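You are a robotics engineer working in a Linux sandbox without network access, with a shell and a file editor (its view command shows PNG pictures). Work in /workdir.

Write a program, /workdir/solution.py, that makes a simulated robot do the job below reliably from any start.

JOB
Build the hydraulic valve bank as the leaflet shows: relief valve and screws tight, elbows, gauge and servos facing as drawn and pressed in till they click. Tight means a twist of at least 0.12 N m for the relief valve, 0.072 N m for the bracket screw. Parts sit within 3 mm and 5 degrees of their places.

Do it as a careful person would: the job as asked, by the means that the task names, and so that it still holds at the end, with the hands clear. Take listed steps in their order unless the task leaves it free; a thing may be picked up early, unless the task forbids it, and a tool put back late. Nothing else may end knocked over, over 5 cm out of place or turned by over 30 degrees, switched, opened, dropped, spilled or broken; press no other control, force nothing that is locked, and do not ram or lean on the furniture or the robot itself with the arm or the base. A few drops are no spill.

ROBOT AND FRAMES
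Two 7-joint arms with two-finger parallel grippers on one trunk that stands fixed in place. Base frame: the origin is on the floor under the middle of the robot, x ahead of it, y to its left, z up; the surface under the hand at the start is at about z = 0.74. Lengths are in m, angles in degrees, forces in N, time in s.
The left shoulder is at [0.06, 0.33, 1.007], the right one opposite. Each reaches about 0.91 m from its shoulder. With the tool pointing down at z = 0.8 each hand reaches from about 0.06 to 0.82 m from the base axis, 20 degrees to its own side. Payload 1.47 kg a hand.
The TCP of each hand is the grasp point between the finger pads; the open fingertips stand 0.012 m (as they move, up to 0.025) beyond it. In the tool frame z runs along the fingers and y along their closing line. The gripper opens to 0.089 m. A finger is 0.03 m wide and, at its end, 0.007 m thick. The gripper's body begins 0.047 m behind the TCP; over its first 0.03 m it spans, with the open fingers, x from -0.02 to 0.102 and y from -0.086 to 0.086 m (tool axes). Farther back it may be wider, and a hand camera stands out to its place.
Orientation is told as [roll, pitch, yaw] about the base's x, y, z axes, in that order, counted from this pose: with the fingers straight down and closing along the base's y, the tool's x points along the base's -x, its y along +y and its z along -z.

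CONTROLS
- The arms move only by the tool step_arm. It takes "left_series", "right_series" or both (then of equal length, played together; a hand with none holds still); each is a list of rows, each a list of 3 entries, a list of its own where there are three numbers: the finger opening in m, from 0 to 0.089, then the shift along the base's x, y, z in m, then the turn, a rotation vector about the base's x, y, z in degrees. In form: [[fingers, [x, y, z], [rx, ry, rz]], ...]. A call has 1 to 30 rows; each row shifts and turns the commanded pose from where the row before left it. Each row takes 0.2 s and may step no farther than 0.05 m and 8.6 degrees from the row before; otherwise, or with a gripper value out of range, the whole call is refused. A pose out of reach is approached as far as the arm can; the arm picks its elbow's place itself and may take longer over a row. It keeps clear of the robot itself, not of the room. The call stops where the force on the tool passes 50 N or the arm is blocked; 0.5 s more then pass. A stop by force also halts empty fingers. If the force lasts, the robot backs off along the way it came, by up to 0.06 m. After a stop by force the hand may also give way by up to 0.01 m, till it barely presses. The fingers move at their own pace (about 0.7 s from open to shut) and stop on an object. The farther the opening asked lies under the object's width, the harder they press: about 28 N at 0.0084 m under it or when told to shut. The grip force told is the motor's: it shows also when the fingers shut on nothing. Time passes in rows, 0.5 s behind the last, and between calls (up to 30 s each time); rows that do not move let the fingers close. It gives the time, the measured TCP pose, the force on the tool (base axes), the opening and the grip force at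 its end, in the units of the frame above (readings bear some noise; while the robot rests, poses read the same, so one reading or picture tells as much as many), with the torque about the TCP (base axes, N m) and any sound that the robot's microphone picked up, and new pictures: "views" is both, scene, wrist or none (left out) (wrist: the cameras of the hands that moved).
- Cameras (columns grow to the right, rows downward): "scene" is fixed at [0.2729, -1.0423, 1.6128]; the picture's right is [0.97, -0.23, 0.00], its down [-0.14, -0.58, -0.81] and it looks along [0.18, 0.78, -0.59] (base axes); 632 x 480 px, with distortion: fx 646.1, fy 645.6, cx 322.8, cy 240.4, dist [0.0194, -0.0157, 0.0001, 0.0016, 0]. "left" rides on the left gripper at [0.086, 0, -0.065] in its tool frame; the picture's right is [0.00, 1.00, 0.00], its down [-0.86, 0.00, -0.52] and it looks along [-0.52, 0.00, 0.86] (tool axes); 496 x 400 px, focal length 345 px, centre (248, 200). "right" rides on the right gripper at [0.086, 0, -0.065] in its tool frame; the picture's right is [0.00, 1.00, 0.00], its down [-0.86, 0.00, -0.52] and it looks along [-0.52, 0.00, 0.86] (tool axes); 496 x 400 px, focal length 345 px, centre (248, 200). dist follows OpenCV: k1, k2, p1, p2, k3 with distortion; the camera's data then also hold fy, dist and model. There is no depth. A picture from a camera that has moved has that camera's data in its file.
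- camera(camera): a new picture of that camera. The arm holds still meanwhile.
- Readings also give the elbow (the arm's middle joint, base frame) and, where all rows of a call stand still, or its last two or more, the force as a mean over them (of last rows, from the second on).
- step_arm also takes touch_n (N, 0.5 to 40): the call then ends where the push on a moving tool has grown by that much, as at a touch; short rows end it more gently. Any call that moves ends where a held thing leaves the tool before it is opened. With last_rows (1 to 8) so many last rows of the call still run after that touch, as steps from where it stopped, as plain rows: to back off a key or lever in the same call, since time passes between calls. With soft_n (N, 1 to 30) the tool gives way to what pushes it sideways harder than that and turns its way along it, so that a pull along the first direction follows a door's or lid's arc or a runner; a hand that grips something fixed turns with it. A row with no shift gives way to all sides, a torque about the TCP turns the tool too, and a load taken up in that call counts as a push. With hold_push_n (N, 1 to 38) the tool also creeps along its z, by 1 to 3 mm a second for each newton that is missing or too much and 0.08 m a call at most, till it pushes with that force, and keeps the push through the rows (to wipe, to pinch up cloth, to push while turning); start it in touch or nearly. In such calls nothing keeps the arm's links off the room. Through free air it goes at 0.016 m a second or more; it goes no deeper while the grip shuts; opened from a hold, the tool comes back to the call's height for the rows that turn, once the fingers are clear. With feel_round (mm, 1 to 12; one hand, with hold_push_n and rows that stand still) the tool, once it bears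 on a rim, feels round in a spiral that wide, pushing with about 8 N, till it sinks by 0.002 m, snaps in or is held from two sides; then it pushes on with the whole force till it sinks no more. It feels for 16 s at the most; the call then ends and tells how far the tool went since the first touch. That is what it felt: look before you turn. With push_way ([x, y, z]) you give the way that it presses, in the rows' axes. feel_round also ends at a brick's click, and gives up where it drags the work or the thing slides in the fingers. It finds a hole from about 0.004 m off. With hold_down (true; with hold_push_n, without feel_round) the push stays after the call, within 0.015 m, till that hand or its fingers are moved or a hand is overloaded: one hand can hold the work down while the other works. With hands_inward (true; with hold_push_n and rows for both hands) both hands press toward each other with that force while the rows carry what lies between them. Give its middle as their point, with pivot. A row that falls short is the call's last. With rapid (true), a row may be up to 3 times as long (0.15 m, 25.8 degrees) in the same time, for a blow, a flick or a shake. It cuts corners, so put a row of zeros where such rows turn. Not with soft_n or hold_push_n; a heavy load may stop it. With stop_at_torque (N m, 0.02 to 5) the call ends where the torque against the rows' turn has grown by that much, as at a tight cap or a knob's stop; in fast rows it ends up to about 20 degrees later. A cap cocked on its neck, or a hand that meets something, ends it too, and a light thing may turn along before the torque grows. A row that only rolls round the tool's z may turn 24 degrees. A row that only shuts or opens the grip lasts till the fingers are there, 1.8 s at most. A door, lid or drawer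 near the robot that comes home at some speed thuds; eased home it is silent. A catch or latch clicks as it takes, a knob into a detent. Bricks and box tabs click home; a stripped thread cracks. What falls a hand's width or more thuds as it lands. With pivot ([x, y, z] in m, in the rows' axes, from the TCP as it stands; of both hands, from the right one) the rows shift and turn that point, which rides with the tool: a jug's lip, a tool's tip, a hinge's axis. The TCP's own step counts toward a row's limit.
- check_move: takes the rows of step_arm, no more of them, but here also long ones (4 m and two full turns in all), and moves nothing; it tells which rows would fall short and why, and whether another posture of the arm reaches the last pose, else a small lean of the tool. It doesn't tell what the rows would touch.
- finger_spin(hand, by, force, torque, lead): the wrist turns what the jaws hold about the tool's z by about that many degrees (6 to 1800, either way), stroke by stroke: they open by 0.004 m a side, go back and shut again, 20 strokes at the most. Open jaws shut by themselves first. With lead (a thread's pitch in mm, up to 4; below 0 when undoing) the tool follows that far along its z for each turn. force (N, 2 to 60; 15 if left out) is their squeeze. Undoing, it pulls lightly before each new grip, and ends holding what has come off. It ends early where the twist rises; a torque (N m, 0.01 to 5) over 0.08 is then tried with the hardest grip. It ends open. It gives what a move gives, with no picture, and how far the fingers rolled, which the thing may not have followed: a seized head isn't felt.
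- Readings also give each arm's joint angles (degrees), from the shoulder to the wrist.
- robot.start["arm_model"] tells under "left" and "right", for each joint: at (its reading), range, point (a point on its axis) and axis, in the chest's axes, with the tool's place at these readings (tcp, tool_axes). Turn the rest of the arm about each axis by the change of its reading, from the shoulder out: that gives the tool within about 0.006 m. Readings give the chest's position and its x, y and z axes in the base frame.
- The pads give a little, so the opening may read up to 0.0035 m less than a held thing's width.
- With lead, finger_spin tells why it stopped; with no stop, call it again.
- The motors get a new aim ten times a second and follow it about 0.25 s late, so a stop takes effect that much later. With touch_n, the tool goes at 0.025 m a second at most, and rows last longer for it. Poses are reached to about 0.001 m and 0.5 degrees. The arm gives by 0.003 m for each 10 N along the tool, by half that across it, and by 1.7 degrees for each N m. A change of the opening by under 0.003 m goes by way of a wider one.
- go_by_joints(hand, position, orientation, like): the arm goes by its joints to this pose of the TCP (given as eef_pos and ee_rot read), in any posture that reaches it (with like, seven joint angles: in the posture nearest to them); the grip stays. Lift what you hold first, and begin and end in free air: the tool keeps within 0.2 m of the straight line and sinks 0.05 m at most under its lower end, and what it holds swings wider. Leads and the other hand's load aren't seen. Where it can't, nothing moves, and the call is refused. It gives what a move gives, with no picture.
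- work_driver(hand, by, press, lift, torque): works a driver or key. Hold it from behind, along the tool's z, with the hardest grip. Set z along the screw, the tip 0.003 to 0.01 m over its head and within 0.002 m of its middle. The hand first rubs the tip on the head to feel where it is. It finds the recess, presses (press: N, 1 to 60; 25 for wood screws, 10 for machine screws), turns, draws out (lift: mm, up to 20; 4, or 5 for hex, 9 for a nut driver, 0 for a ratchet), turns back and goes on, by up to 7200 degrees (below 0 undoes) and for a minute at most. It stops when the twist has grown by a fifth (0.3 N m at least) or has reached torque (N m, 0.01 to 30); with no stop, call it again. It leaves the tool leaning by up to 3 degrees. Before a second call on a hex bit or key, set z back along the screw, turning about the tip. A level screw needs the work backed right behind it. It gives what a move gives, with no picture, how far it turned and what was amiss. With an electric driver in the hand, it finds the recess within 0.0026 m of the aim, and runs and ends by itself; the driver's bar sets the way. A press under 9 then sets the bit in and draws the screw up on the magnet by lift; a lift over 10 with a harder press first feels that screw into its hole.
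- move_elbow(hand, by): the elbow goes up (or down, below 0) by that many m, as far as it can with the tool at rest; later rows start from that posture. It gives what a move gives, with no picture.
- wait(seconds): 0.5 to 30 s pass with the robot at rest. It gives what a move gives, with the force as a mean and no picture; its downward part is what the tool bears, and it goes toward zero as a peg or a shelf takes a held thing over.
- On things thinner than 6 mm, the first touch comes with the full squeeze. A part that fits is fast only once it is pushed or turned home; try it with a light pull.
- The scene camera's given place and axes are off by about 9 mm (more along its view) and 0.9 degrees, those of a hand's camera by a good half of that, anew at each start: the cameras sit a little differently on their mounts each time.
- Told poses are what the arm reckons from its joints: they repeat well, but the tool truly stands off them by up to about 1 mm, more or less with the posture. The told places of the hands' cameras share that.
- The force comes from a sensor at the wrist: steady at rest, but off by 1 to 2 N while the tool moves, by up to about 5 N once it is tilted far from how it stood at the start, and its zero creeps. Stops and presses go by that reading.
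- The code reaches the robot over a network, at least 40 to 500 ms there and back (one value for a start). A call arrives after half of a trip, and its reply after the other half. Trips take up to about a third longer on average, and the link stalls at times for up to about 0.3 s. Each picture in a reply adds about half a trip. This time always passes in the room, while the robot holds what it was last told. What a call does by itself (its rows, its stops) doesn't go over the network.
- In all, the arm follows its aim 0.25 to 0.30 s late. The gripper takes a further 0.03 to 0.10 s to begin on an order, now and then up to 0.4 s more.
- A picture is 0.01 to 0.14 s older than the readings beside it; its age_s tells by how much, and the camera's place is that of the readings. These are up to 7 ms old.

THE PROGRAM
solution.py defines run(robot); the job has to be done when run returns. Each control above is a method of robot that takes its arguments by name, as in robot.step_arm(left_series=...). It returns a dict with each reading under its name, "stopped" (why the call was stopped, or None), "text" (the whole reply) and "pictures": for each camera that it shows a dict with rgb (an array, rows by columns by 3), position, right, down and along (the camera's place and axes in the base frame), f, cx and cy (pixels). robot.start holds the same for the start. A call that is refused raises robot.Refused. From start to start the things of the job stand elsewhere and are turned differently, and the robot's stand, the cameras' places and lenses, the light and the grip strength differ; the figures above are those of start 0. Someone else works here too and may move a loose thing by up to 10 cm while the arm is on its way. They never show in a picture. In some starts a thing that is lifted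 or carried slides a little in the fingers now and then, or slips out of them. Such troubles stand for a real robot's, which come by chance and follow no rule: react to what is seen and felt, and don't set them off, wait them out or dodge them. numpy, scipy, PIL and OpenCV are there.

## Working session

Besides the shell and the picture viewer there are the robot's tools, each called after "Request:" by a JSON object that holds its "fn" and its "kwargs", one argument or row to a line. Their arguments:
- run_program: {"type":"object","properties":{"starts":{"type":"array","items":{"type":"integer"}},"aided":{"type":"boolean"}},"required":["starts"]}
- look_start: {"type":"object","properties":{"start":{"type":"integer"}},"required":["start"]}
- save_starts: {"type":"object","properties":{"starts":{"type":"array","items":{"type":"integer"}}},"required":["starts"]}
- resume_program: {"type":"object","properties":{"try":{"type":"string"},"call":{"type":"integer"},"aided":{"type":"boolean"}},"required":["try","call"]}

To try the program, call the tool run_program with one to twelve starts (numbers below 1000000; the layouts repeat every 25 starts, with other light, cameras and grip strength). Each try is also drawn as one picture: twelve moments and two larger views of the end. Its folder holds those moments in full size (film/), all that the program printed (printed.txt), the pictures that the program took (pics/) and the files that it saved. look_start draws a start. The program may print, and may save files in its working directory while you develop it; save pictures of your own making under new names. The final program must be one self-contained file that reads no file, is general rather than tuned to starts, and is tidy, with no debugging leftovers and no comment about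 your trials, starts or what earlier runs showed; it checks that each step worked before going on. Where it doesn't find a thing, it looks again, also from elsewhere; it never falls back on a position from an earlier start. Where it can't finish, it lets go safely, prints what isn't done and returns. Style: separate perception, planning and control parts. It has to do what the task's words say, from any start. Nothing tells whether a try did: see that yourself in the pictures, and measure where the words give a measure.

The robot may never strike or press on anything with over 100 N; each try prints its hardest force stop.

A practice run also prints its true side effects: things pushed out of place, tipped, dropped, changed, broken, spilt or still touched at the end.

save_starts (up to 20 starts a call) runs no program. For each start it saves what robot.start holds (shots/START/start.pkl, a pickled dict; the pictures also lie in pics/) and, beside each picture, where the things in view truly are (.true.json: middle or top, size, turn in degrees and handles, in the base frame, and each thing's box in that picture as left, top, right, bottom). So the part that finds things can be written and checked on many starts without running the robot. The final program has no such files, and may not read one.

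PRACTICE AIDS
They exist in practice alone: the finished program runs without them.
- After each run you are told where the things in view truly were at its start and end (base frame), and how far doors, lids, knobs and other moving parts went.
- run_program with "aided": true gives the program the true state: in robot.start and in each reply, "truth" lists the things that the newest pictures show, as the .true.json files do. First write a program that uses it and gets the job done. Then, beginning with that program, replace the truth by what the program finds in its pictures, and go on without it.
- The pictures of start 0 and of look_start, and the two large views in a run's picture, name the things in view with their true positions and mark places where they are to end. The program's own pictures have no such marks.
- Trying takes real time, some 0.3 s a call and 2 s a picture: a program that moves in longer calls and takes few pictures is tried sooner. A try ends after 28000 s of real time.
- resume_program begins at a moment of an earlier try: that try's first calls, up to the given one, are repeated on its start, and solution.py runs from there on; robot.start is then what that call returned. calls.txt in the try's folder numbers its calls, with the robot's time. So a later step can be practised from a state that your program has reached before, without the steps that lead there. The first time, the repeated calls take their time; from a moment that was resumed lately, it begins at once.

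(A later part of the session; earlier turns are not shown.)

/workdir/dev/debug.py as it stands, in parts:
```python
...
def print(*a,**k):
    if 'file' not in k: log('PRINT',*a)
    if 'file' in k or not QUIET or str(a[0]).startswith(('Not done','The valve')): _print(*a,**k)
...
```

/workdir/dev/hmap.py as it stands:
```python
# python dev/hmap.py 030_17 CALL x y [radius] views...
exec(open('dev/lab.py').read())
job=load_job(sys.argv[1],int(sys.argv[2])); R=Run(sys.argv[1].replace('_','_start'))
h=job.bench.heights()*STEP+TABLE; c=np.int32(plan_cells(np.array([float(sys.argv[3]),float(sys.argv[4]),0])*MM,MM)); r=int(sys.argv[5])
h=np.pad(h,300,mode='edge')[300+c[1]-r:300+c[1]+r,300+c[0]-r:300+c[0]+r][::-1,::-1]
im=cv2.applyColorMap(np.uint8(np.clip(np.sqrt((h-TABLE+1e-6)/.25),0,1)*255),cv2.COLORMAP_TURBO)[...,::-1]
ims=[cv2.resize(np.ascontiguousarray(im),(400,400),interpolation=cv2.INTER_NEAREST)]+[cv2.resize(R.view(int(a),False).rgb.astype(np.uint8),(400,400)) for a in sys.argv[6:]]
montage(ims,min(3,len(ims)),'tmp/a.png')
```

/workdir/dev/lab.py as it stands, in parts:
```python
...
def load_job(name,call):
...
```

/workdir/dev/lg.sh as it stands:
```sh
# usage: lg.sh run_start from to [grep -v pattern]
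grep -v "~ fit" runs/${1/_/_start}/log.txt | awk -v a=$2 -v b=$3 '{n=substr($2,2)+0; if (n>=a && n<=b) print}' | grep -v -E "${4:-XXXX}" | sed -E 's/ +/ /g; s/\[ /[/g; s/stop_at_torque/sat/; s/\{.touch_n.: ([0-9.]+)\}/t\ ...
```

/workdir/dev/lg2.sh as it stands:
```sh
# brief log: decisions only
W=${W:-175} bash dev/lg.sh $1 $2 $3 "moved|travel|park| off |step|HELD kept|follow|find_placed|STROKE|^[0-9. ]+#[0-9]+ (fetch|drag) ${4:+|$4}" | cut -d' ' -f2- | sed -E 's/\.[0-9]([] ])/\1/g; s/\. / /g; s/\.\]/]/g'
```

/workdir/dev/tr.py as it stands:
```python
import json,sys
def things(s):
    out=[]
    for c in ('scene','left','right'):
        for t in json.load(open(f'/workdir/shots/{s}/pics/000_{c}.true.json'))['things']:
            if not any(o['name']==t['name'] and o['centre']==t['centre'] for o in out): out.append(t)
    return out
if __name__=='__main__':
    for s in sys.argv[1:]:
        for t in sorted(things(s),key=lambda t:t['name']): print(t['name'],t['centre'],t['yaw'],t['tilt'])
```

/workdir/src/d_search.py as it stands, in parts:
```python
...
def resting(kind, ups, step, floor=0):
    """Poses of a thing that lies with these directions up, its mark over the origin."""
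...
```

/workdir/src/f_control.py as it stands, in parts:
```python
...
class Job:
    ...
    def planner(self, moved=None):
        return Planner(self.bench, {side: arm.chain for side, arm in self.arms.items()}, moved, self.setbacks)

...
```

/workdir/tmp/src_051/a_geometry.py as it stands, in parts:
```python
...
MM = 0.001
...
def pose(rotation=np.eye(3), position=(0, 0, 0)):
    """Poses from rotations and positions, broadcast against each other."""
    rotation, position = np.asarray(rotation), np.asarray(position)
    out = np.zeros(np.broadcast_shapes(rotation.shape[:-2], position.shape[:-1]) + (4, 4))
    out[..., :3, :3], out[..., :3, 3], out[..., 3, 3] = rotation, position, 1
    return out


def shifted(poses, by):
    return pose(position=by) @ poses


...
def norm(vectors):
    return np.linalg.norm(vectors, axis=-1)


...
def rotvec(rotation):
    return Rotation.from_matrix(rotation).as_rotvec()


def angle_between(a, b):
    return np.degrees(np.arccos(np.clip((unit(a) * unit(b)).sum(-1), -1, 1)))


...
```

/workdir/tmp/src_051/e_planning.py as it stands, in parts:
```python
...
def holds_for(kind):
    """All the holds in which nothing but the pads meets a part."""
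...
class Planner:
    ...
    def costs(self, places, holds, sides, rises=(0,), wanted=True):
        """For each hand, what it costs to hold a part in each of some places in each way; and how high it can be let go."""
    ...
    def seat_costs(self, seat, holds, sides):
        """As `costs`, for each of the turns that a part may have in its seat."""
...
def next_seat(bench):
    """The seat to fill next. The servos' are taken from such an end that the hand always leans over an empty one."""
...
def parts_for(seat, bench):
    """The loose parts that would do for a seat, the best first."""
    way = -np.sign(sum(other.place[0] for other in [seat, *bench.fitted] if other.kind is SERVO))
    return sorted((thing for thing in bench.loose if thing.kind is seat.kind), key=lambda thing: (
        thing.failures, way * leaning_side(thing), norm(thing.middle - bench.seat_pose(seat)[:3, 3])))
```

Request:
{"fn": "run_program", "kwargs": {
  "starts": [101,103,115,117,119,121,122,123,129,131],
  "aided": true
}}

```text
start 101: the program ran to its end; ended at 1502 s after 965 calls; force stops 0; side effects: none; picture: runs/051_start101/film.png
truly, at the start (base frame, m): valve block middle [0.601, -0.065, 0.767], turned -89.0 degrees; valve spool middle [0.613, 0.074, 0.756], turned -48.0 degrees; shaft coupling middle [0.737, 0.139, 0.748], turned -124.0 degrees; valve spool middle [0.588, 0.269, 0.756], turned 43.0 degrees; shaft coupling middle [0.718, 0.098, 0.748], turned -119.0 degrees; valve spool middle [0.654, 0.289, 0.756], turned 118.0 degrees; shaft coupling middle [0.799, 0.044, 0.748], turned 81.0 degrees; servo plate middle [0.715, -0.041, 0.754], turned -66.0 degrees; valve servo middle [0.501, -0.063, 0.747], turned -166.0 degrees; valve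 servo middle [0.492, 0.04, 0.747], turned -50.0 degrees; valve servo middle [0.625, 0.322, 0.747], turned -86.0 degrees; red elbow middle [0.623, -0.395, 0.746], turned 10.0 degrees; blue elbow middle [0.471, -0.15, 0.746], turned 80.0 degrees; pressure gauge middle [0.509, -0.334, 0.754], turned 115.0 degrees; relief valve middle [0.649, -0.28, 0.754], turned -83.0 degrees; bracket screw middle [0.513, -0.433, 0.748], turned -116.0 degrees
truly, at the end (base frame, m): valve block middle [0.602, -0.065, 0.767], turned -91.0 degrees; servo plate middle [0.62, -0.065, 0.794], turned -91.0 degrees; valve servo middle [0.619, -0.065, 0.802], turned -91.0 degrees; valve servo middle [0.618, -0.101, 0.802], turned -91.0 degrees; valve servo middle [0.619, -0.029, 0.802], turned -92.0 degrees; red elbow middle [0.571, -0.003, 0.766], turned -91.0 degrees; blue elbow middle [0.568, -0.125, 0.766], turned -91.0 degrees; pressure gauge middle [0.574, -0.043, 0.766], turned -91.0 degrees; relief valve middle [0.573, -0.085, 0.767], turned 45.0 degrees; bracket screw middle [0.625, 0.001, 0.794], turned 20.0 degrees; quick coupler middle [0.521, -0.624, 0.756], turned -100.0 degrees; lifting magnet middle [0.52, -0.725, 0.762], turned -90.0 degrees; breaker attachment middle [0.647, -0.696, 0.756], turned -35.0 degrees
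The valve bank is built.

start 103: the program ran to its end; ended at 2139 s after 1278 calls; force stops 0; side effects: none; picture: runs/051_start103/film.png
truly, at the start (base frame, m): valve block middle [0.547, -0.017, 0.767], turned -89.0 degrees; valve spool middle [0.443, 0.344, 0.756], turned -5.0 degrees; shaft coupling middle [0.423, -0.047, 0.748], turned -35.0 degrees; valve spool middle [0.398, 0.317, 0.756], turned 160.0 degrees; shaft coupling middle [0.494, 0.408, 0.748], turned -48.0 degrees; valve spool middle [0.413, 0.005, 0.756], turned 102.0 degrees; shaft coupling middle [0.627, 0.083, 0.748], turned 134.0 degrees; servo plate middle [0.67, -0.034, 0.754], turned -89.0 degrees; valve servo middle [0.721, 0.277, 0.747], turned -148.0 degrees; valve servo middle [0.456, 0.103, 0.747], turned -27.0 degrees; valve servo middle [0.614, 0.373, 0.747], turned 169.0 degrees; red elbow middle [0.629, -0.133, 0.746], turned 38.0 degrees; blue elbow middle [0.417, -0.266, 0.746], turned -132.0 degrees; pressure gauge middle [0.458, -0.111, 0.754], turned -65.0 degrees; relief valve middle [0.47, -0.028, 0.754], turned 137.0 degrees; bracket screw middle [0.747, 0.071, 0.748], turned -161.0 degrees
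truly, at the end (base frame, m): valve block middle [0.548, -0.02, 0.767], turned -95.0 degrees; valve spool middle [0.557, -0.021, 0.761], turned 169.0 degrees; valve spool middle [0.56, 0.015, 0.761], turned 7.0 degrees; servo plate middle [0.565, -0.022, 0.794], turned -94.0 degrees; valve servo middle [0.567, 0.014, 0.802], turned -95.0 degrees; valve servo middle [0.561, -0.058, 0.802], turned -94.0 degrees; valve servo middle [0.564, -0.022, 0.802], turned -95.0 degrees; red elbow middle [0.52, 0.043, 0.766], turned -94.0 degrees; blue elbow middle [0.51, -0.079, 0.766], turned -94.0 degrees; pressure gauge middle [0.521, 0.003, 0.766], turned -95.0 degrees; relief valve middle [0.518, -0.039, 0.767], turned 145.0 degrees; bracket screw middle [0.575, 0.045, 0.794], turned -44.0 degrees; quick coupler middle [0.471, -0.574, 0.756], turned -100.0 degrees; lifting magnet middle [0.47, -0.675, 0.762], turned -90.0 degrees; breaker attachment middle [0.597, -0.646, 0.756], turned -35.0 degrees
The valve bank is built.

start 115: the program ran to its end; ended at 1931 s after 1090 calls; force stops 0; side effects: none; picture: runs/051_start115/film.png
truly, at the start (base frame, m): valve block middle [0.554, 0.0, 0.767], turned -90.0 degrees; valve spool middle [0.399, -0.012, 0.756], turned -32.0 degrees; shaft coupling middle [0.542, 0.323, 0.748], turned -156.0 degrees; valve spool middle [0.412, 0.332, 0.756], turned -84.0 degrees; shaft coupling middle [0.594, -0.119, 0.748], turned -18.0 degrees; valve spool middle [0.475, 0.022, 0.756], turned -144.0 degrees; shaft coupling middle [0.65, 0.101, 0.748], turned -121.0 degrees; servo plate middle [0.677, -0.011, 0.754], turned -82.0 degrees; valve servo middle [0.421, 0.083, 0.747], turned 25.0 degrees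; valve servo middle [0.574, 0.113, 0.747], turned -69.0 degrees; valve servo middle [0.551, 0.221, 0.747], turned -49.0 degrees; red elbow middle [0.6, -0.188, 0.746], turned -14.0 degrees; blue elbow middle [0.471, -0.323, 0.746], turned 85.0 degrees; pressure gauge middle [0.398, -0.218, 0.754], turned -154.0 degrees; relief valve middle [0.486, -0.064, 0.754], turned -177.0 degrees; bracket screw middle [0.67, 0.149, 0.748], turned -46.0 degrees
truly, at the end (base frame, m): valve block middle [0.553, -0.001, 0.767], turned -91.0 degrees; valve spool middle [0.563, -0.001, 0.761], turned 26.0 degrees; valve spool middle [0.563, -0.037, 0.761], turned 152.0 degrees; shaft coupling middle [0.563, -0.001, 0.78], turned -120.0 degrees; valve spool middle [0.563, 0.035, 0.761], turned -57.0 degrees; shaft coupling middle [0.563, 0.035, 0.78], turned 136.0 degrees; servo plate middle [0.571, -0.001, 0.794], turned -91.0 degrees; valve servo middle [0.569, -0.037, 0.802], turned -91.0 degrees; valve servo middle [0.57, 0.035, 0.802], turned -90.0 degrees; valve servo middle [0.57, -0.001, 0.802], turned -91.0 degrees; red elbow middle [0.521, 0.06, 0.766], turned -91.0 degrees; blue elbow middle [0.52, -0.062, 0.766], turned -91.0 degrees; pressure gauge middle [0.525, 0.02, 0.766], turned -91.0 degrees; relief valve middle [0.525, -0.022, 0.767], turned -146.0 degrees; bracket screw middle [0.574, -0.068, 0.794], turned -163.0 degrees; quick coupler middle [0.471, -0.574, 0.756], turned -100.0 degrees
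truly, parts that move: electric cross screwdriver shaft turns from 0 (shut) to 360 (open) degrees: 0 at the start, 0 to 0 on the way, 0 at the end; way bar (green end pushed in: it drives in; red: o slides from -5 (shut) to 5 (open) mm: 5 at the start, 5 to 5 on the way, 5 at the end
The valve bank is built.

start 117: the program ran to its end; ended at 1737 s after 1055 calls; force stops 0; side effects: none; picture: runs/051_start117/film.png
truly, at the start (base frame, m): valve block middle [0.558, 0.068, 0.767], turned -102.0 degrees; valve spool middle [0.663, 0.327, 0.756], turned -85.0 degrees; shaft coupling middle [0.672, 0.189, 0.748], turned 89.0 degrees; valve spool middle [0.714, 0.157, 0.756], turned -170.0 degrees; shaft coupling middle [0.717, 0.398, 0.748], turned -17.0 degrees; valve spool middle [0.433, 0.105, 0.756], turned -56.0 degrees; shaft coupling middle [0.417, 0.258, 0.748], turned -58.0 degrees; servo plate middle [0.694, 0.052, 0.754], turned -89.0 degrees; valve servo middle [0.595, 0.232, 0.767], turned 71.0 degrees; valve servo middle [0.502, 0.426, 0.747], turned -13.0 degrees; valve servo middle [0.71, 0.265, 0.747], turned -77.0 degrees; red elbow middle [0.469, -0.009, 0.746], turned 47.0 degrees; blue elbow middle [0.592, -0.184, 0.746], turned -128.0 degrees; pressure gauge middle [0.714, -0.066, 0.754], turned 83.0 degrees; relief valve middle [0.492, -0.31, 0.754], turned -40.0 degrees; bracket screw middle [0.454, -0.06, 0.748], turned -111.0 degrees
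truly, at the end (base frame, m): valve block middle [0.555, 0.068, 0.767], turned -104.0 degrees; servo plate middle [0.572, 0.063, 0.794], turned -104.0 degrees; valve servo middle [0.58, 0.099, 0.802], turned -104.0 degrees; valve servo middle [0.571, 0.064, 0.802], turned -104.0 degrees; valve servo middle [0.562, 0.029, 0.802], turned -104.0 degrees; red elbow middle [0.537, 0.135, 0.766], turned -104.0 degrees; pressure gauge middle [0.532, 0.095, 0.766], turned -104.0 degrees; relief valve middle [0.522, 0.054, 0.767], turned -12.0 degrees; bracket screw middle [0.592, 0.127, 0.794], turned -103.0 degrees; lifting magnet middle [0.47, -0.625, 0.762], turned -90.0 degrees; quick coupler middle [0.471, -0.524, 0.756], turned -100.0 degrees; breaker attachment middle [0.597, -0.596, 0.756], turned -35.0 degrees
The valve bank is built.

start 119: the program ran to its end; ended at 1093 s after 545 calls; force stops 0; side effects: none; picture: runs/051_start119/film.png
truly, at the start (base frame, m): valve block middle [0.658, 0.013, 0.767], turned 87.0 degrees; valve spool middle [0.783, 0.256, 0.756], turned -22.0 degrees; shaft coupling middle [0.794, 0.158, 0.748], turned -85.0 degrees; valve spool middle [0.505, -0.004, 0.756], turned 109.0 degrees; shaft coupling middle [0.63, 0.153, 0.748], turned 71.0 degrees; valve spool middle [0.526, 0.337, 0.756], turned -5.0 degrees; shaft coupling middle [0.589, -0.056, 0.748], turned 8.0 degrees; servo plate middle [0.806, -0.032, 0.754], turned -99.0 degrees; valve servo middle [0.797, 0.096, 0.747], turned -42.0 degrees; valve servo middle [0.543, 0.057, 0.747], turned 52.0 degrees; valve servo middle [0.568, -0.004, 0.747], turned -168.0 degrees; red elbow middle [0.525, -0.15, 0.746], turned 86.0 degrees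; blue elbow middle [0.626, -0.305, 0.746], turned -44.0 degrees; pressure gauge middle [0.511, -0.319, 0.754], turned -135.0 degrees; relief valve middle [0.598, -0.369, 0.754], turned -158.0 degrees; bracket screw middle [0.499, 0.129, 0.748], turned -152.0 degrees
truly, at the end (base frame, m): valve block middle [0.656, 0.012, 0.767], turned 82.0 degrees; valve spool middle [0.647, 0.013, 0.761], turned 87.0 degrees; shaft coupling middle [0.647, 0.013, 0.78], turned -21.0 degrees; valve spool middle [0.642, -0.023, 0.761], turned -179.0 degrees; shaft coupling middle [0.651, 0.049, 0.78], turned -48.0 degrees; valve spool middle [0.652, 0.049, 0.761], turned 50.0 degrees; shaft coupling middle [0.642, -0.023, 0.78], turned -120.0 degrees; servo plate middle [0.806, -0.032, 0.754], turned -99.0 degrees; valve servo middle [0.797, 0.096, 0.747], turned -42.0 degrees; valve servo middle [0.543, 0.057, 0.747], turned 52.0 degrees; valve servo middle [0.568, -0.004, 0.747], turned -168.0 degrees; red elbow middle [0.525, -0.15, 0.746], turned 86.0 degrees; blue elbow middle [0.697, 0.068, 0.766], turned 82.0 degrees; pressure gauge middle [0.511, -0.319, 0.754], turned -135.0 degrees; relief valve middle [0.687, 0.029, 0.767], turned -121.0 degrees; bracket screw middle [0.499, 0.129, 0.748], turned -152.0 degrees
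Not done: blue elbow, red elbow, gauge, servo plate, bracket screw 1, bracket screw 2, servo 1, servo 2, servo 3

start 121: the program ran to its end; ended at 1782 s after 1015 calls; force stops 0; side effects: none; picture: runs/051_start121/film.png
truly, at the start (base frame, m): valve block middle [0.553, -0.039, 0.767], turned -82.0 degrees; valve spool middle [0.398, 0.234, 0.756], turned 108.0 degrees; shaft coupling middle [0.417, -0.048, 0.748], turned -176.0 degrees; valve spool middle [0.521, 0.107, 0.756], turned 15.0 degrees; shaft coupling middle [0.421, -0.101, 0.748], turned 121.0 degrees; valve spool middle [0.662, 0.291, 0.756], turned 35.0 degrees; shaft coupling middle [0.751, 0.051, 0.748], turned 47.0 degrees; servo plate middle [0.663, -0.022, 0.754], turned -85.0 degrees; valve servo middle [0.546, 0.25, 0.747], turned -177.0 degrees; valve servo middle [0.489, 0.32, 0.747], turned 33.0 degrees; valve servo middle [0.584, 0.331, 0.747], turned -121.0 degrees; red elbow middle [0.587, -0.37, 0.746], turned -37.0 degrees; blue elbow middle [0.449, -0.042, 0.746], turned -151.0 degrees; pressure gauge middle [0.739, -0.124, 0.754], turned 48.0 degrees; relief valve middle [0.415, -0.177, 0.754], turned 23.0 degrees; bracket screw middle [0.5, -0.391, 0.748], turned 33.0 degrees
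truly, at the end (base frame, m): valve block middle [0.553, -0.043, 0.767], turned -85.0 degrees; servo plate middle [0.57, -0.042, 0.794], turned -85.0 degrees; valve servo middle [0.572, -0.077, 0.802], turned -85.0 degrees; valve servo middle [0.569, -0.042, 0.802], turned -85.0 degrees; valve servo middle [0.566, -0.006, 0.802], turned -85.0 degrees; red elbow middle [0.515, 0.014, 0.766], turned -85.0 degrees; pressure gauge middle [0.523, -0.025, 0.766], turned -84.0 degrees; relief valve middle [0.526, -0.067, 0.767], turned 88.0 degrees; bracket screw middle [0.568, 0.025, 0.794], turned 110.0 degrees; quick coupler middle [0.471, -0.624, 0.756], turned -100.0 degrees; lifting magnet middle [0.47, -0.725, 0.762], turned -90.0 degrees; breaker attachment middle [0.597, -0.696, 0.756], turned -35.0 degrees
The valve bank is built.

start 122: the program ran to its end; ended at 1869 s after 1044 calls; force stops 0; side effects: none; picture: runs/051_start122/film.png
truly, at the start (base frame, m): valve block middle [0.554, -0.05, 0.767], turned -90.0 degrees; valve spool middle [0.415, 0.103, 0.756], turned 179.0 degrees; shaft coupling middle [0.422, 0.234, 0.748], turned 137.0 degrees; valve spool middle [0.657, 0.293, 0.756], turned -133.0 degrees; shaft coupling middle [0.58, 0.345, 0.748], turned -155.0 degrees; valve spool middle [0.447, -0.146, 0.756], turned -85.0 degrees; shaft coupling middle [0.75, -0.096, 0.748], turned -155.0 degrees; servo plate middle [0.66, -0.01, 0.754], turned -99.0 degrees; valve servo middle [0.462, 0.052, 0.747], turned -72.0 degrees; valve servo middle [0.539, 0.124, 0.747], turned -34.0 degrees; valve servo middle [0.71, 0.163, 0.747], turned 120.0 degrees; red elbow middle [0.446, -0.358, 0.746], turned 122.0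 degrees; blue elbow middle [0.434, -0.345, 0.746], turned -93.0 degrees; pressure gauge middle [0.422, -0.203, 0.754], turned -98.0 degrees; relief valve middle [0.5, -0.429, 0.754], turned 47.0 degrees; bracket screw middle [0.616, -0.134, 0.748], turned 112.0 degrees
truly, at the end (base frame, m): valve block middle [0.555, -0.052, 0.767], turned -90.0 degrees; valve spool middle [0.564, -0.052, 0.761], turned -74.0 degrees; valve spool middle [0.564, -0.088, 0.761], turned 151.0 degrees; valve spool middle [0.564, -0.016, 0.761], turned 175.0 degrees; shaft coupling middle [0.564, -0.016, 0.78], turned 75.0 degrees; servo plate middle [0.572, -0.052, 0.794], turned -90.0 degrees; valve servo middle [0.571, -0.088, 0.802], turned -90.0 degrees; valve servo middle [0.571, -0.052, 0.802], turned -90.0 degrees; valve servo middle [0.571, -0.016, 0.802], turned -90.0 degrees; red elbow middle [0.522, 0.009, 0.766], turned -89.0 degrees; blue elbow middle [0.521, -0.113, 0.766], turned -90.0 degrees; pressure gauge middle [0.526, -0.031, 0.766], turned -90.0 degrees; relief valve middle [0.526, -0.073, 0.767], turned 6.0 degrees; bracket screw middle [0.576, 0.015, 0.794], turned -87.0 degrees; quick coupler middle [0.471, -0.624, 0.756], turned -100.0 degrees; lifting magnet middle [0.47, -0.725, 0.762], turned -90.0 degrees
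The valve bank is built.

start 123: the program ran to its end; ended at 1837 s after 1218 calls; force stops 0; side effects: none; picture: runs/051_start123/film.png
truly, at the start (base frame, m): valve block middle [0.604, 0.042, 0.767], turned 8.0 degrees; valve spool middle [0.523, 0.12, 0.756], turned -17.0 degrees; shaft coupling middle [0.783, 0.383, 0.748], turned -128.0 degrees; valve spool middle [0.764, 0.267, 0.756], turned 46.0 degrees; shaft coupling middle [0.612, 0.157, 0.748], turned -97.0 degrees; valve spool middle [0.531, 0.173, 0.756], turned -119.0 degrees; shaft coupling middle [0.573, 0.403, 0.748], turned 5.0 degrees; servo plate middle [0.79, 0.045, 0.754], turned -79.0 degrees; valve servo middle [0.64, 0.407, 0.747], turned 150.0 degrees; valve servo middle [0.812, 0.206, 0.747], turned -138.0 degrees; valve servo middle [0.752, 0.33, 0.757], turned -87.0 degrees; red elbow middle [0.622, -0.073, 0.746], turned -4.0 degrees; blue elbow middle [0.515, -0.063, 0.746], turned -120.0 degrees; pressure gauge middle [0.827, -0.073, 0.754], turned -39.0 degrees; relief valve middle [0.591, -0.288, 0.754], turned 46.0 degrees; bracket screw middle [0.521, -0.163, 0.748], turned 120.0 degrees
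truly, at the end (base frame, m): valve block middle [0.605, 0.038, 0.767], turned -3.0 degrees; servo plate middle [0.606, 0.055, 0.794], turned -2.0 degrees; valve servo middle [0.57, 0.056, 0.802], turned -3.0 degrees; valve servo middle [0.606, 0.054, 0.802], turned -2.0 degrees; valve servo middle [0.642, 0.053, 0.802], turned -3.0 degrees; red elbow middle [0.543, 0.007, 0.766], turned -2.0 degrees; blue elbow middle [0.665, 0.002, 0.766], turned -2.0 degrees; pressure gauge middle [0.583, 0.01, 0.766], turned -2.0 degrees; relief valve middle [0.625, 0.008, 0.767], turned -60.0 degrees; bracket screw middle [0.673, 0.056, 0.794], turned -128.0 degrees; bracket screw middle [0.539, 0.062, 0.794], turned -130.0 degrees; lifting magnet middle [0.57, -0.625, 0.762], turned -90.0 degrees; quick coupler middle [0.571, -0.524, 0.756], turned -100.0 degrees; breaker attachment middle [0.697, -0.596, 0.756], turned -35.0 degrees
The valve bank is built.

start 129: the program ran to its end; ended at 2175 s after 1207 calls; force stops 0; side effects: none; picture: runs/051_start129/film.png
truly, at the start (base frame, m): valve block middle [0.666, -0.036, 0.767], turned -91.0 degrees; valve spool middle [0.778, 0.231, 0.756], turned 156.0 degrees; shaft coupling middle [0.58, 0.395, 0.748], turned -47.0 degrees; valve spool middle [0.667, 0.112, 0.756], turned 162.0 degrees; shaft coupling middle [0.832, 0.14, 0.748], turned -171.0 degrees; valve spool middle [0.51, 0.28, 0.756], turned 0.0 degrees; shaft coupling middle [0.714, 0.077, 0.748], turned -100.0 degrees; servo plate middle [0.797, 0.032, 0.754], turned -92.0 degrees; valve servo middle [0.647, 0.351, 0.747], turned -65.0 degrees; valve servo middle [0.512, 0.179, 0.747], turned -172.0 degrees; valve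 servo middle [0.574, 0.026, 0.747], turned -39.0 degrees; red elbow middle [0.538, -0.074, 0.746], turned -124.0 degrees; blue elbow middle [0.676, -0.274, 0.746], turned -134.0 degrees; pressure gauge middle [0.552, -0.041, 0.754], turned -1.0 degrees; relief valve middle [0.576, -0.34, 0.754], turned -59.0 degrees; bracket screw middle [0.516, 0.094, 0.748], turned 37.0 degrees
truly, at the end (base frame, m): valve block middle [0.668, -0.041, 0.767], turned -95.0 degrees; servo plate middle [0.685, -0.043, 0.794], turned -95.0 degrees; valve servo middle [0.687, -0.007, 0.802], turned -95.0 degrees; valve servo middle [0.684, -0.043, 0.802], turned -95.0 degrees; valve servo middle [0.681, -0.079, 0.802], turned -95.0 degrees; red elbow middle [0.64, 0.022, 0.766], turned -94.0 degrees; blue elbow middle [0.63, -0.1, 0.766], turned -94.0 degrees; pressure gauge middle [0.641, -0.018, 0.766], turned -94.0 degrees; relief valve middle [0.638, -0.06, 0.767], turned -137.0 degrees; bracket screw middle [0.684, -0.11, 0.794], turned -56.0 degrees; bracket screw middle [0.695, 0.024, 0.794], turned 59.0 degrees; quick coupler middle [0.571, -0.574, 0.756], turned -100.0 degrees; lifting magnet middle [0.57, -0.675, 0.762], turned -90.0 degrees; breaker attachment middle [0.697, -0.646, 0.756], turned -35.0 degrees
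The valve bank is built.

start 131: the program ran to its end; ended at 2147 s after 1162 calls; force stops 0; side effects: none; picture: runs/051_start131/film.png
truly, at the start (base frame, m): valve block middle [0.65, -0.005, 0.767], turned -78.0 degrees; valve spool middle [0.793, 0.225, 0.756], turned 67.0 degrees; shaft coupling middle [0.579, 0.325, 0.748], turned -83.0 degrees; valve spool middle [0.498, 0.271, 0.756], turned 104.0 degrees; shaft coupling middle [0.519, -0.09, 0.748], turned -74.0 degrees; valve spool middle [0.54, 0.01, 0.756], turned 47.0 degrees; shaft coupling middle [0.603, 0.112, 0.748], turned 145.0 degrees; servo plate middle [0.796, 0.014, 0.754], turned -68.0 degrees; valve servo middle [0.542, 0.097, 0.747], turned -99.0 degrees; valve servo middle [0.642, 0.168, 0.747], turned -136.0 degrees; valve servo middle [0.707, 0.354, 0.747], turned -92.0 degrees; red elbow middle [0.81, -0.106, 0.746], turned -174.0 degrees; blue elbow middle [0.618, -0.132, 0.746], turned 28.0 degrees; pressure gauge middle [0.539, -0.154, 0.754], turned 123.0 degrees; relief valve middle [0.53, -0.046, 0.754], turned 155.0 degrees; bracket screw middle [0.61, -0.371, 0.748], turned -100.0 degrees
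truly, at the end (base frame, m): valve block middle [0.65, -0.011, 0.767], turned -81.0 degrees; servo plate middle [0.667, -0.008, 0.794], turned -80.0 degrees; valve servo middle [0.672, -0.044, 0.802], turned -81.0 degrees; valve servo middle [0.666, -0.009, 0.802], turned -81.0 degrees; valve servo middle [0.66, 0.027, 0.802], turned -81.0 degrees; red elbow middle [0.607, 0.044, 0.766], turned -80.0 degrees; blue elbow middle [0.627, -0.077, 0.766], turned -79.0 degrees; pressure gauge middle [0.618, 0.005, 0.766], turned -81.0 degrees; relief valve middle [0.625, -0.036, 0.767], turned 12.0 degrees; bracket screw middle [0.682, -0.074, 0.794], turned -43.0 degrees; bracket screw middle [0.66, 0.058, 0.794], turned -156.0 degrees; quick coupler middle [0.571, -0.574, 0.756], turned -100.0 degrees; lifting magnet middle [0.57, -0.675, 0.762], turned -90.0 degrees; breaker attachment middle [0.697, -0.646, 0.756], turned -35.0 degrees
The valve bank is built.
```

```bash
cd /workdir; for s in 101 103 115 117 119 121 122 123 129 131; do echo "== $s"; grep PRINT runs/051_start$s/log.txt | cut -c1-130 | head -12; done; bash dev/lg2.sh 051_119 290 440 | cut -c1-170 | head -40
```

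```text
== 101
 555.6 #357   PRINT red elbow: the red elbow is not where it was
1501.7 #963  PRINT The valve bank is built.
== 103
 595.7 #357   PRINT blue elbow: the blue elbow did not go in
 672.6 #416   PRINT blue elbow: the blue elbow did not go in
1424.8 #857   PRINT bracket screw 2: the part has tipped in the fingers
1432.0 #858   PRINT bracket screw 2: the part has slipped out of the fingers
1889.1 #1137  PRINT servo 2: the part has slipped out of the fingers
2138.8 #1276 PRINT The valve bank is built.
== 115
1931.2 #1089 PRINT The valve bank is built.
== 117
 918.5 #533   PRINT bracket screw 1: the bracket screw is not where it was
1737.2 #1054 PRINT The valve bank is built.
== 119
 347.3 #206   PRINT spool 3: the part has slipped out of the fingers
 459.4 #277   PRINT coupling 2: the fingers did not shut squarely on the part
1093.1 #544  PRINT Not done: blue elbow, red elbow, gauge, servo plate, bracket screw 1, bracket screw 2, servo 1, servo 2, servo 
== 121
 122.7 #66    PRINT relief valve: the fingers did not shut squarely on the part
 624.9 #345   PRINT blue elbow: the block is not where it was
 631.5 #350   PRINT blue elbow: the block is not to be seen
1781.6 #1012 PRINT The valve bank is built.
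== 122
1868.7 #1042 PRINT The valve bank is built.
== 123
 918.3 #602   PRINT bracket screw 1: the bracket screw 1 did not go in
1472.7 #988   PRINT servo 3: the servo 3 did not go in
1541.1 #1047  PRINT servo 3: the servo 3 did not go in
1836.7 #1215 PRINT The valve bank is built.
== 129
 744.0 #408   PRINT blue elbow: the blue elbow did not go in
 826.8 #467   PRINT blue elbow: the blue elbow did not go in
2174.6 #1206 PRINT The valve bank is built.
== 131
 743.6 #396   PRINT red elbow: there is no way to take hold of the red elbow
2147.3 #1162 PRINT The valve bank is built.
491 #296 check coupling 2
491 #297 ~ seated 88 (v297) coupling m0.77 [646 13 771] yaw82 up[0 0 100] e[-0 0 -0] tyaw-21 tilt0
491 #297 fill coupling 3
491 #297 examine coupling m0.83 [629 153 739] yaw1 up[0 0 100] e[29 68 -0] tyaw67 tilt0
502 #304 = search (coupling m0.83 [599 85 739] yaw0 up[0 0 100] e[-0 0 -0] tyaw67 tilt0) 
502 #304 examine coupling m0.83 [599 85 739] yaw0 up[0 0 100] e[-0 0 -0] tyaw67 tilt0
511 #310 = search (coupling m0.85 [599 85 739] yaw2 up[0 0 100] e[-0 0 -0] tyaw67 tilt0) 
511 #310 fetch coupling m0.85 [599 85 739] yaw2 up[0 0 100] e[-0 0 -0] tyaw67 tilt0 coupling 3
511 #310 = grasp (left [599 85 770] tilt0 q[24 38 0 98 0 45 -138], hold w15 slant0 [-0 0 31]) [6s]
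525 #316 = squaring 0 
526 #318 = seating (165, 0) 
526 #318 insert coupling 3 165 0
556 #337 check coupling 3
556 #338 ~ seated 100 (v338) coupling m0.85 [651 49 771] yaw81 up[0 0 100] e[-0 0 -0] tyaw-48 tilt0
556 #338 fill blue elbow
556 #338 examine blue elbow m0.60 [634 -306 754] yaw-54 up[5 99 12] e[5 -4 4 ] tyaw-44 tilt90
567 #346 = search (blue elbow m0.75 [633 -305 745] yaw179 up[-100 0 0] e[1 0 -0] tyaw-44 tilt90) 
567 #346 fetch blue elbow m0.75 [633 -305 745] yaw179 up[-100 0 0] e[1 0 -0] tyaw-44 tilt90 blue elbow
567 #346 = grasp (right [630 -302 765] tilt0 q[7 35 -5 104 4 42 141], hold w21 slant90 [-0 -4 20 ]) [31s]
601 #354 = squaring 0 
602 #356 = seating None 
602 #356 lay_down blue elbow
602 #356 = laying [661 -279 745] up[-100 0 0] [13s]
619 #361 examine blue elbow m0.00 [661 -279 745] yaw-90 up[-100 0 0] e[29 21 -45] tyaw-129 tilt90
630 #368 = search (blue elbow m0.68 [661 -279 745] yaw137 up[-100 0 0] e[0 -0 -0] tyaw-7 tilt90) 
630 #368 fetch blue elbow m0.68 [661 -279 745] yaw137 up[-100 0 0] e[0 -0 -0] tyaw-7 tilt90 blue elbow
630 #368 = grasp (right [656 -293 766 ] tilt0 q[3 39 0 96 0 45 -85], hold w21 slant90 [14 4 21 ]) [34s]
657 #375 = squaring 0 
659 #377 = seating None 
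659 #377 lay_down blue elbow
659 #377 = laying [553 -73 745] up[-100 0 0] [9s]
677 #382 examine blue elbow m0.00 [553 -73 745] yaw180 up[-100 0 0] e[-107 214 -45] tyaw173 tilt90
683 #387 = search (blue elbow m0.78 [553 -73 745] yaw-118 up[-100 0 0] e[1 0 -0] tyaw-97 tilt90) 
683 #387 fetch blue elbow m0.78 [553 -73 745] yaw-118 up[-100 0 0] e[1 0 -0] tyaw-97 tilt90 blue elbow
683 #387 = grasp (right [541 -68 766] tilt0 q[28 31 0 110 0 39 29], hold w21 slant90 [11 4 21 ]) [29s]
711 #393 = squaring 0 
713 #395 = seating None 
713 #395 lay_down blue elbow
713 #395 = laying [553 -73 745] up[-100 0 0] [9s]
728 #400 examine blue elbow m0.00 [553 -73 745] yaw180 up[-100 0 0] e[1 1 -45] tyaw-52 tilt90
```

```bash
cd /workdir; bash dev/lg2.sh 051_119 400 545 "squaring|examine|fetch" | cut -c1-170 | head -50; python dev/hmap.py 051_119 387 640 0 200
```

```text
735 #405 = search (blue elbow m0.83 [553 -72 745] yaw-173 up[-100 0 1] e[0 1 -0] tyaw-97 tilt90) 
735 #405 = grasp (right [541 -67 766] tilt0 q[28 31 0 109 0 40 28], hold w21 slant90 [11 4 21 ]) [19s]
766 #414 = seating None 
766 #414 lay_down blue elbow
766 #414 = laying [553 -73 745] up[-100 0 0] [8s]
787 #424 = search (blue elbow m0.79 [552 -72 744] yaw-155 up[-100 0 1] e[0 0 -1] tyaw-96 tilt90) 
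787 #424 = grasp (right [540 -68 765] tilt0 q[29 31 0 110 0 39 27], hold w21 slant90 [11 4 21 ]) [31s]
817 #432 = seating None 
817 #432 lay_down blue elbow
817 #432 = laying [553 -73 745] up[-100 0 0] [17s]
840 #442 = search (blue elbow m0.80 [553 -72 745] yaw-164 up[-100 0 1] e[0 1 -0] tyaw-98 tilt90) 
840 #442 = grasp (right [541 -67 766] tilt0 q[28 31 0 109 0 40 28], hold w21 slant90 [11 4 21 ]) [25s]
871 #451 = seating None 
871 #451 lay_down blue elbow
871 #451 = laying [553 -73 745] up[-100 0 0] [10s]
893 #461 = search (blue elbow m0.80 [554 -73 745] yaw-150 up[-100 0 1] e[1 0 -0] tyaw-97 tilt90) 
893 #461 = grasp (right [540 -68 766] tilt0 q[29 31 0 110 0 39 28], hold w21 slant90 [14 4 21 ]) [24s]
926 #470 = seating None 
926 #470 lay_down blue elbow
926 #470 = laying [553 -73 745] up[-100 0 0] [11s]
949 #480 = search (blue elbow m0.83 [553 -72 744] yaw-171 up[-100 0 1] e[0 0 -1] tyaw-97 tilt90) 
949 #480 = grasp (right [541 -68 765] tilt0 q[28 31 0 109 0 40 28], hold w21 slant90 [11 4 21 ]) [21s]
982 #488 = seating None 
982 #488 lay_down blue elbow
982 #488 = laying [553 -73 745] up[-100 0 0] [10s]
#498 = search (blue elbow m0.61 [552 -71 746] yaw-88 up[-100 0 0] e[0 2 0] tyaw-97 tilt90) [4s]
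#498 = grasp (right [525 -67 766] tilt65 q[53 52 -2 130 50 -65 2], hold w21 slant25 [-6 4 33]) [8s]
#509 = seating (0, 0.005) 
#509 insert blue elbow 0 0.005
#525 check blue elbow
#526 ~ seated 136 (v526) blue elbow m0.85 [692 70 761] yaw84 up[0 0 100] e[0 2 -1] tyaw82 tilt0
#526 fasten blue elbow -1.953
#526 = last_grip (left [692 70 796] tilt0 q[23 54 0 63 0 62 17], hold w12 slant0 [-0 0 35], -1.953) 
#534 ~ seated 138 (v534) blue elbow m0.84 [692 68 761] yaw81 up[0 0 100] e[0 -0 -1] tyaw82 tilt0
#544 PRINT Not done: blue elbow, red elbow, gauge, servo plate, bracket screw 1, bracket screw 2, servo 1, servo 2, servo 3
#544 END real 1328.1451506614685 cpu 296.660379359 MB 382
```

View /workdir/tmp/a.png

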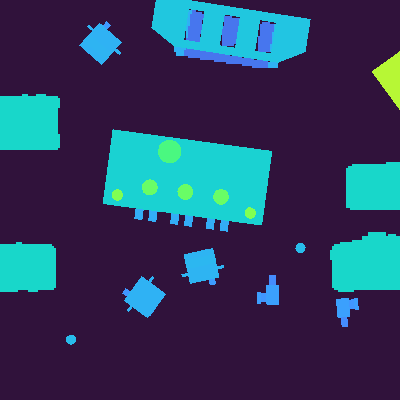

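```bash
cd /workdir; cat > tmp/p5.py <<'E'
exec(open('dev/lab.py').read())
for call in map(int,sys.argv[2:]):
    job=load_job(sys.argv[1],call)
    seat=next_seat(job.bench); part=parts_for(seat,job.bench)[0]; print(call,seat.name,part.pose[:3].round(3).tolist(), job.setbacks, part.failures)
    pl=job.planner(part); holds=holds_for(part.kind)
    sc=pl.seat_costs(seat,holds,pl.chains)[0]
    def direct(where):
        tk=pl.costs(where[None],holds,pl.chains)[0]; out=[]
        for side in sc:
            tot=tk[side][0]+sc[side].min(0)+[h.cost for h in holds]
            for i in np.argsort(tot)[:2]:
                h=holds[i]; out.append(f"{side} {i} sl{angle_between(h.tool[:3,2],-Z):.0f} take{tk[side][0,i]:.1f} seat{sc[side][:,i].min():.1f} hold{h.cost:.1f}")
        return out
    print('  now',direct(part.pose))
    ideal=resting(part.kind,[(-1,0,0)],30); ideal=ideal[np.argmin([norm(rotvec(w[:3,:3]@part.pose[:3,:3].T)) for w in ideal])]
    ideal[:2,3]=part.pose[:2,3]; print('  ideal',ideal[2,3],direct(ideal))
    for dz in (-.5,.5,1): print('  dz',dz,direct(shifted(part.pose,dz*MM*Z))[2])
E
python tmp/p5.py 051_119 405 424 498
```

```text
405 blue elbow [[-0.008, 0.011, -1.0, 0.553], [-0.001, -1.0, -0.011, -0.072], [-1.0, 0.001, 0.008, 0.745]] 0 0
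  now ['left 558 sl30 take2.3 seat9.1 hold3.8', 'left 539 sl25 take2.6 seat8.1 hold4.9', 'right 0 sl0 takeinf seatinf hold1.1', 'right 1 sl0 takeinf seatinf hold1.6']
  ideal 0.7459 ['left 537 sl25 take2.6 seat8.6 hold3.3', 'left 557 sl30 take2.3 seat9.1 hold3.3', 'right 537 sl25 take2.5 seat4.5 hold3.3', 'right 1432 sl180 takeinf seatinf hold2.3']
  dz -0.5 right 0 sl0 takeinf seatinf hold1.1
  dz 0.5 right 537 sl25 take2.4 seat4.5 hold3.3
  dz 1 right 537 sl25 take2.4 seat4.5 hold3.3
424 blue elbow [[-0.006, 0.021, -1.0, 0.553], [-0.003, -1.0, -0.021, -0.073], [-1.0, 0.003, 0.006, 0.744]] 0 0
  now ['left 539 sl25 take2.6 seat8.1 hold4.9', 'left 559 sl30 take2.3 seat8.5 hold4.9', 'right 0 sl0 takeinf seatinf hold1.1', 'right 1 sl0 takeinf seatinf hold1.6']
  ideal 0.7459 ['left 537 sl25 take2.6 seat8.6 hold3.3', 'left 557 sl30 take2.3 seat9.1 hold3.3', 'right 537 sl25 take2.5 seat4.5 hold3.3', 'right 1432 sl180 takeinf seatinf hold2.3']
  dz -0.5 right 0 sl0 takeinf seatinf hold1.1
  dz 0.5 right 0 sl0 takeinf seatinf hold1.1
  dz 1 right 537 sl25 take2.4 seat4.5 hold3.3
498 blue elbow [[0.0, 0.016, -1.0, 0.553], [-0.004, -1.0, -0.016, -0.072], [-1.0, 0.004, -0.0, 0.746]] 0 0
  now ['left 537 sl25 take2.6 seat8.6 hold3.3', 'left 557 sl30 take2.3 seat9.1 hold3.3', 'right 537 sl25 take2.5 seat4.5 hold3.3', 'right 1432 sl180 takeinf seatinf hold2.3']
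  ideal 0.7459 ['left 537 sl25 take2.6 seat8.6 hold3.3', 'left 557 sl30 take2.3 seat9.1 hold3.3', 'right 537 sl25 take2.5 seat4.5 hold3.3', 'right 1432 sl180 takeinf seatinf hold2.3']
  dz -0.5 right 537 sl25 take2.5 seat4.5 hold3.3
  dz 0.5 right 537 sl25 take2.5 seat4.5 hold3.3
  dz 1 right 536 sl25 take2.5 seat4.5 hold2.5
```

```bash
cd /workdir; for a in "051_103 280 420" "051_129 330 470" "051_123 905 1050" "051_123 520 605"; do echo "== $a"; W=170 bash dev/lg.sh $a "travel|park| off |step|find_placed|fetch|examine|squaring|seating" | cut -d' ' -f2- | grep -v "follow.*\(elbow\|servo\|screw\).*\(8[0-9][0-9]\|7[6-9][0-9]\)\.[0-9 ]*\]" | awk '/moved/ && m++>0 {next} /valve block/ && b++%3!=2 {next} /HELD/ && h++%4!=3 {next} {print}' | cut -c1-140 | head -14; done
```

```text
== 051_103 280 420
488.3 #284 = search (blue elbow m0.82 [450. -55.4 746.4] yaw115.6 up[-100 0 1] e[-0.3 -0.6 0.4] tyaw-156.0 tilt90) 
488.3 #284 = grasp (left [440.3 -31.6 767.6] tilt60 q[17 46 15 142 -21 -61 -15], hold w21 slant30 [-5.5 4.5 32.6]) [15s]
504.2 #290 ~ follow 100 (v290) blue elbow m0.83 [450.2 -55.9 746.3] yaw114.0 up[-100 0 1] e[-0.1 -1.1 0.4] tyaw-156.0 tilt90
504.2 #290 moved [0.1 -0.5 -0.1] [0.2 0.1 -0.6]
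512.8 #295 insert blue elbow 165 0.005
525.6 #304 HELD kept [0 0 100] e[-1.2 -5.2 0.2] tyaw74.0 tilt4
525.6 #304 ~ follow 107 (v304) valve block m0.46 [519.9 -17.7 761.8] yaw-92.3 up[0 0 100] e[0.4 1.2] tyaw-92.0
595.7 #357 PRINT blue elbow: the blue elbow did not go in
595.7 #357 insert blue elbow 150 0.005
601.7 #363 ~ follow 113 (v363) valve block m0.56 [520.3 -18.3 761.7] yaw-92.5 up[1 0 100] e[0.8 0.4] tyaw-92.0
672.6 #416 PRINT blue elbow: the blue elbow did not go in
672.6 #416 lay_down blue elbow
672.6 #416 = laying [451.9 -46.8 745.9] up[-100 0 0] [17s]
== 051_129 330 470
628.1 #335 = search (blue elbow m0.78 [613.9 -368.3 746.1] yaw-126.3 up[-100 0 0] e[0.9 0.2 0.1] tyaw-97.0 tilt90) 
628.1 #335 = grasp (right [588.4 -364.1 767.2] tilt60 q[-8 45 1 142 -8 -67 -2], hold w21 slant30 [-5.5 4.6 32.6]) [11s]
644.6 #341 ~ follow 102 (v341) blue elbow m0.82 [614.3 -369.1 746. ] yaw-144.1 up[-100 0 1] e[1.4 -0.5 -0. ] tyaw-97.0 tilt90
644.6 #341 moved [0.4 -0.8 -0.1] [-0. 0.2 -1.5]
653.9 #346 insert blue elbow 150 0.005
667.2 #355 HELD kept [0 0 100] e[-0.1 -0.1 -0.4] tyaw57.0 tilt1
667.2 #355 ~ follow 109 (v355) valve block m0.58 [638.8 -35.9 760.2] yaw-93.7 up[1 0 100] e[1.2 1.2] tyaw-94.0
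744.0 #408 PRINT blue elbow: the blue elbow did not go in
744.0 #408 insert blue elbow 150 0.005
750.4 #414 ~ follow 115 (v414) valve block m0.58 [639.3 -36.1 760.6] yaw-93.7 up[1 0 100] e[1.7 1. ] tyaw-94.0
826.8 #467 PRINT blue elbow: the blue elbow did not go in
826.8 #467 lay_down blue elbow
826.8 #467 = laying [613. -369. 745.9] up[-100 0 0] [21s]
== 051_123 905 1050
#905 STROKE resists 0.043 True (-121, 0.794, -2.0)
#914 STROKE resists 0.085 True (-126, 0.794, -2.0)
#915 check bracket screw 2
#916 ~ seated 192 (v916) bracket screw m0.66 [676. 59.3 796.4] yaw-2.3 up[0 0 100] e[0. -0.7 -1.6] tyaw-128.0 tilt0
#916 fill servo 3
#921 = search (servo m0.69 [753.3 329.7 752.6] yaw-84.8 up[0 -30 95] e[2.4 -0.2 -1. ] tyaw-87.0 tilt28) 
#921 = grasp (left [767.6 330.9 786.3] tilt3 q[0 60 0 56 0 61 5], hold w15 slant20 [-15.8 0. 33.1]) 
#924 ~ follow 194 (v924) servo m0.85 [753.8 330.2 752.7] yaw-87.2 up[0 -30 95] e[2.9 0.3 -0.8] tyaw-87.0 tilt28
#924 moved [0.5 0.5 0.2] [-0.1 -0.1 -2.3]
#929 insert servo 3 0 0
#933 ~ follow 199 (v933) valve block m0.89 [606.8 11.7 760.1] yaw-2.5 up[0 0 100] e[-0. -0.8] tyaw-2.0
#935 HELD kept [0 0 100] e[-0.3 2.3 -0. ] tyaw-3.0 tilt10
#988 PRINT servo 3: the servo 3 did not go in
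#988 insert servo 3 0 0
== 051_123 520 605
807.1 #520 REFUSED go_by_joints it found no way there; nothing moved
819.6 #529 ~ follow 151 (v529) valve block m0.81 [609.2 11.9 760.5] yaw0.4 up[0 0 100] e[1. -0.6] tyaw1.0
869.6 #570 check servo plate
876.0 #576 ~ seated 153 (v574, v576) servo plate m0.98 [608.2 58.1 793.8] yaw0.7 up[1 0 100] e[1.2 0.1 1.8] tyaw1.0 tilt0
876.0 #576 fill bracket screw 1
885.1 #582 = search (bracket screw m0.70 [709.9 -49.7 751.9] yaw-3.2 up[0 0 100] e[188.9 113.3 -0.1] tyaw120.0 tilt0) 
885.1 #582 = grasp (right [709.9 -49.6 773.2] tilt0 q[23 64 0 49 0 66 117], hold w9 slant0 [0. -0. 21.3]) [4s]
900.1 #589 ~ follow 155 (v589) bracket screw m0.75 [709.3 -50.3 751.8] yaw-3.2 up[0 0 100] e[188.3 112.7 -0.2] tyaw120.0 tilt0
908.4 #594 HELD kept [0 0 100] e[188. 112.6 43.7] tyaw120.0 tilt0
908.4 #594 insert bracket screw 1 60 0.005
913.4 #598 ~ follow 160 (v598) valve block m0.94 [608.5 11.9 761. ] yaw0.8 up[1 0 100] e[0.1 -0.7] tyaw1.0
918.3 #602 PRINT bracket screw 1: the bracket screw 1 did not go in
918.3 #602 lay_down bracket screw 1
918.3 #602 = laying [544. 138. 764.] up[0 0 100] [6s]
```

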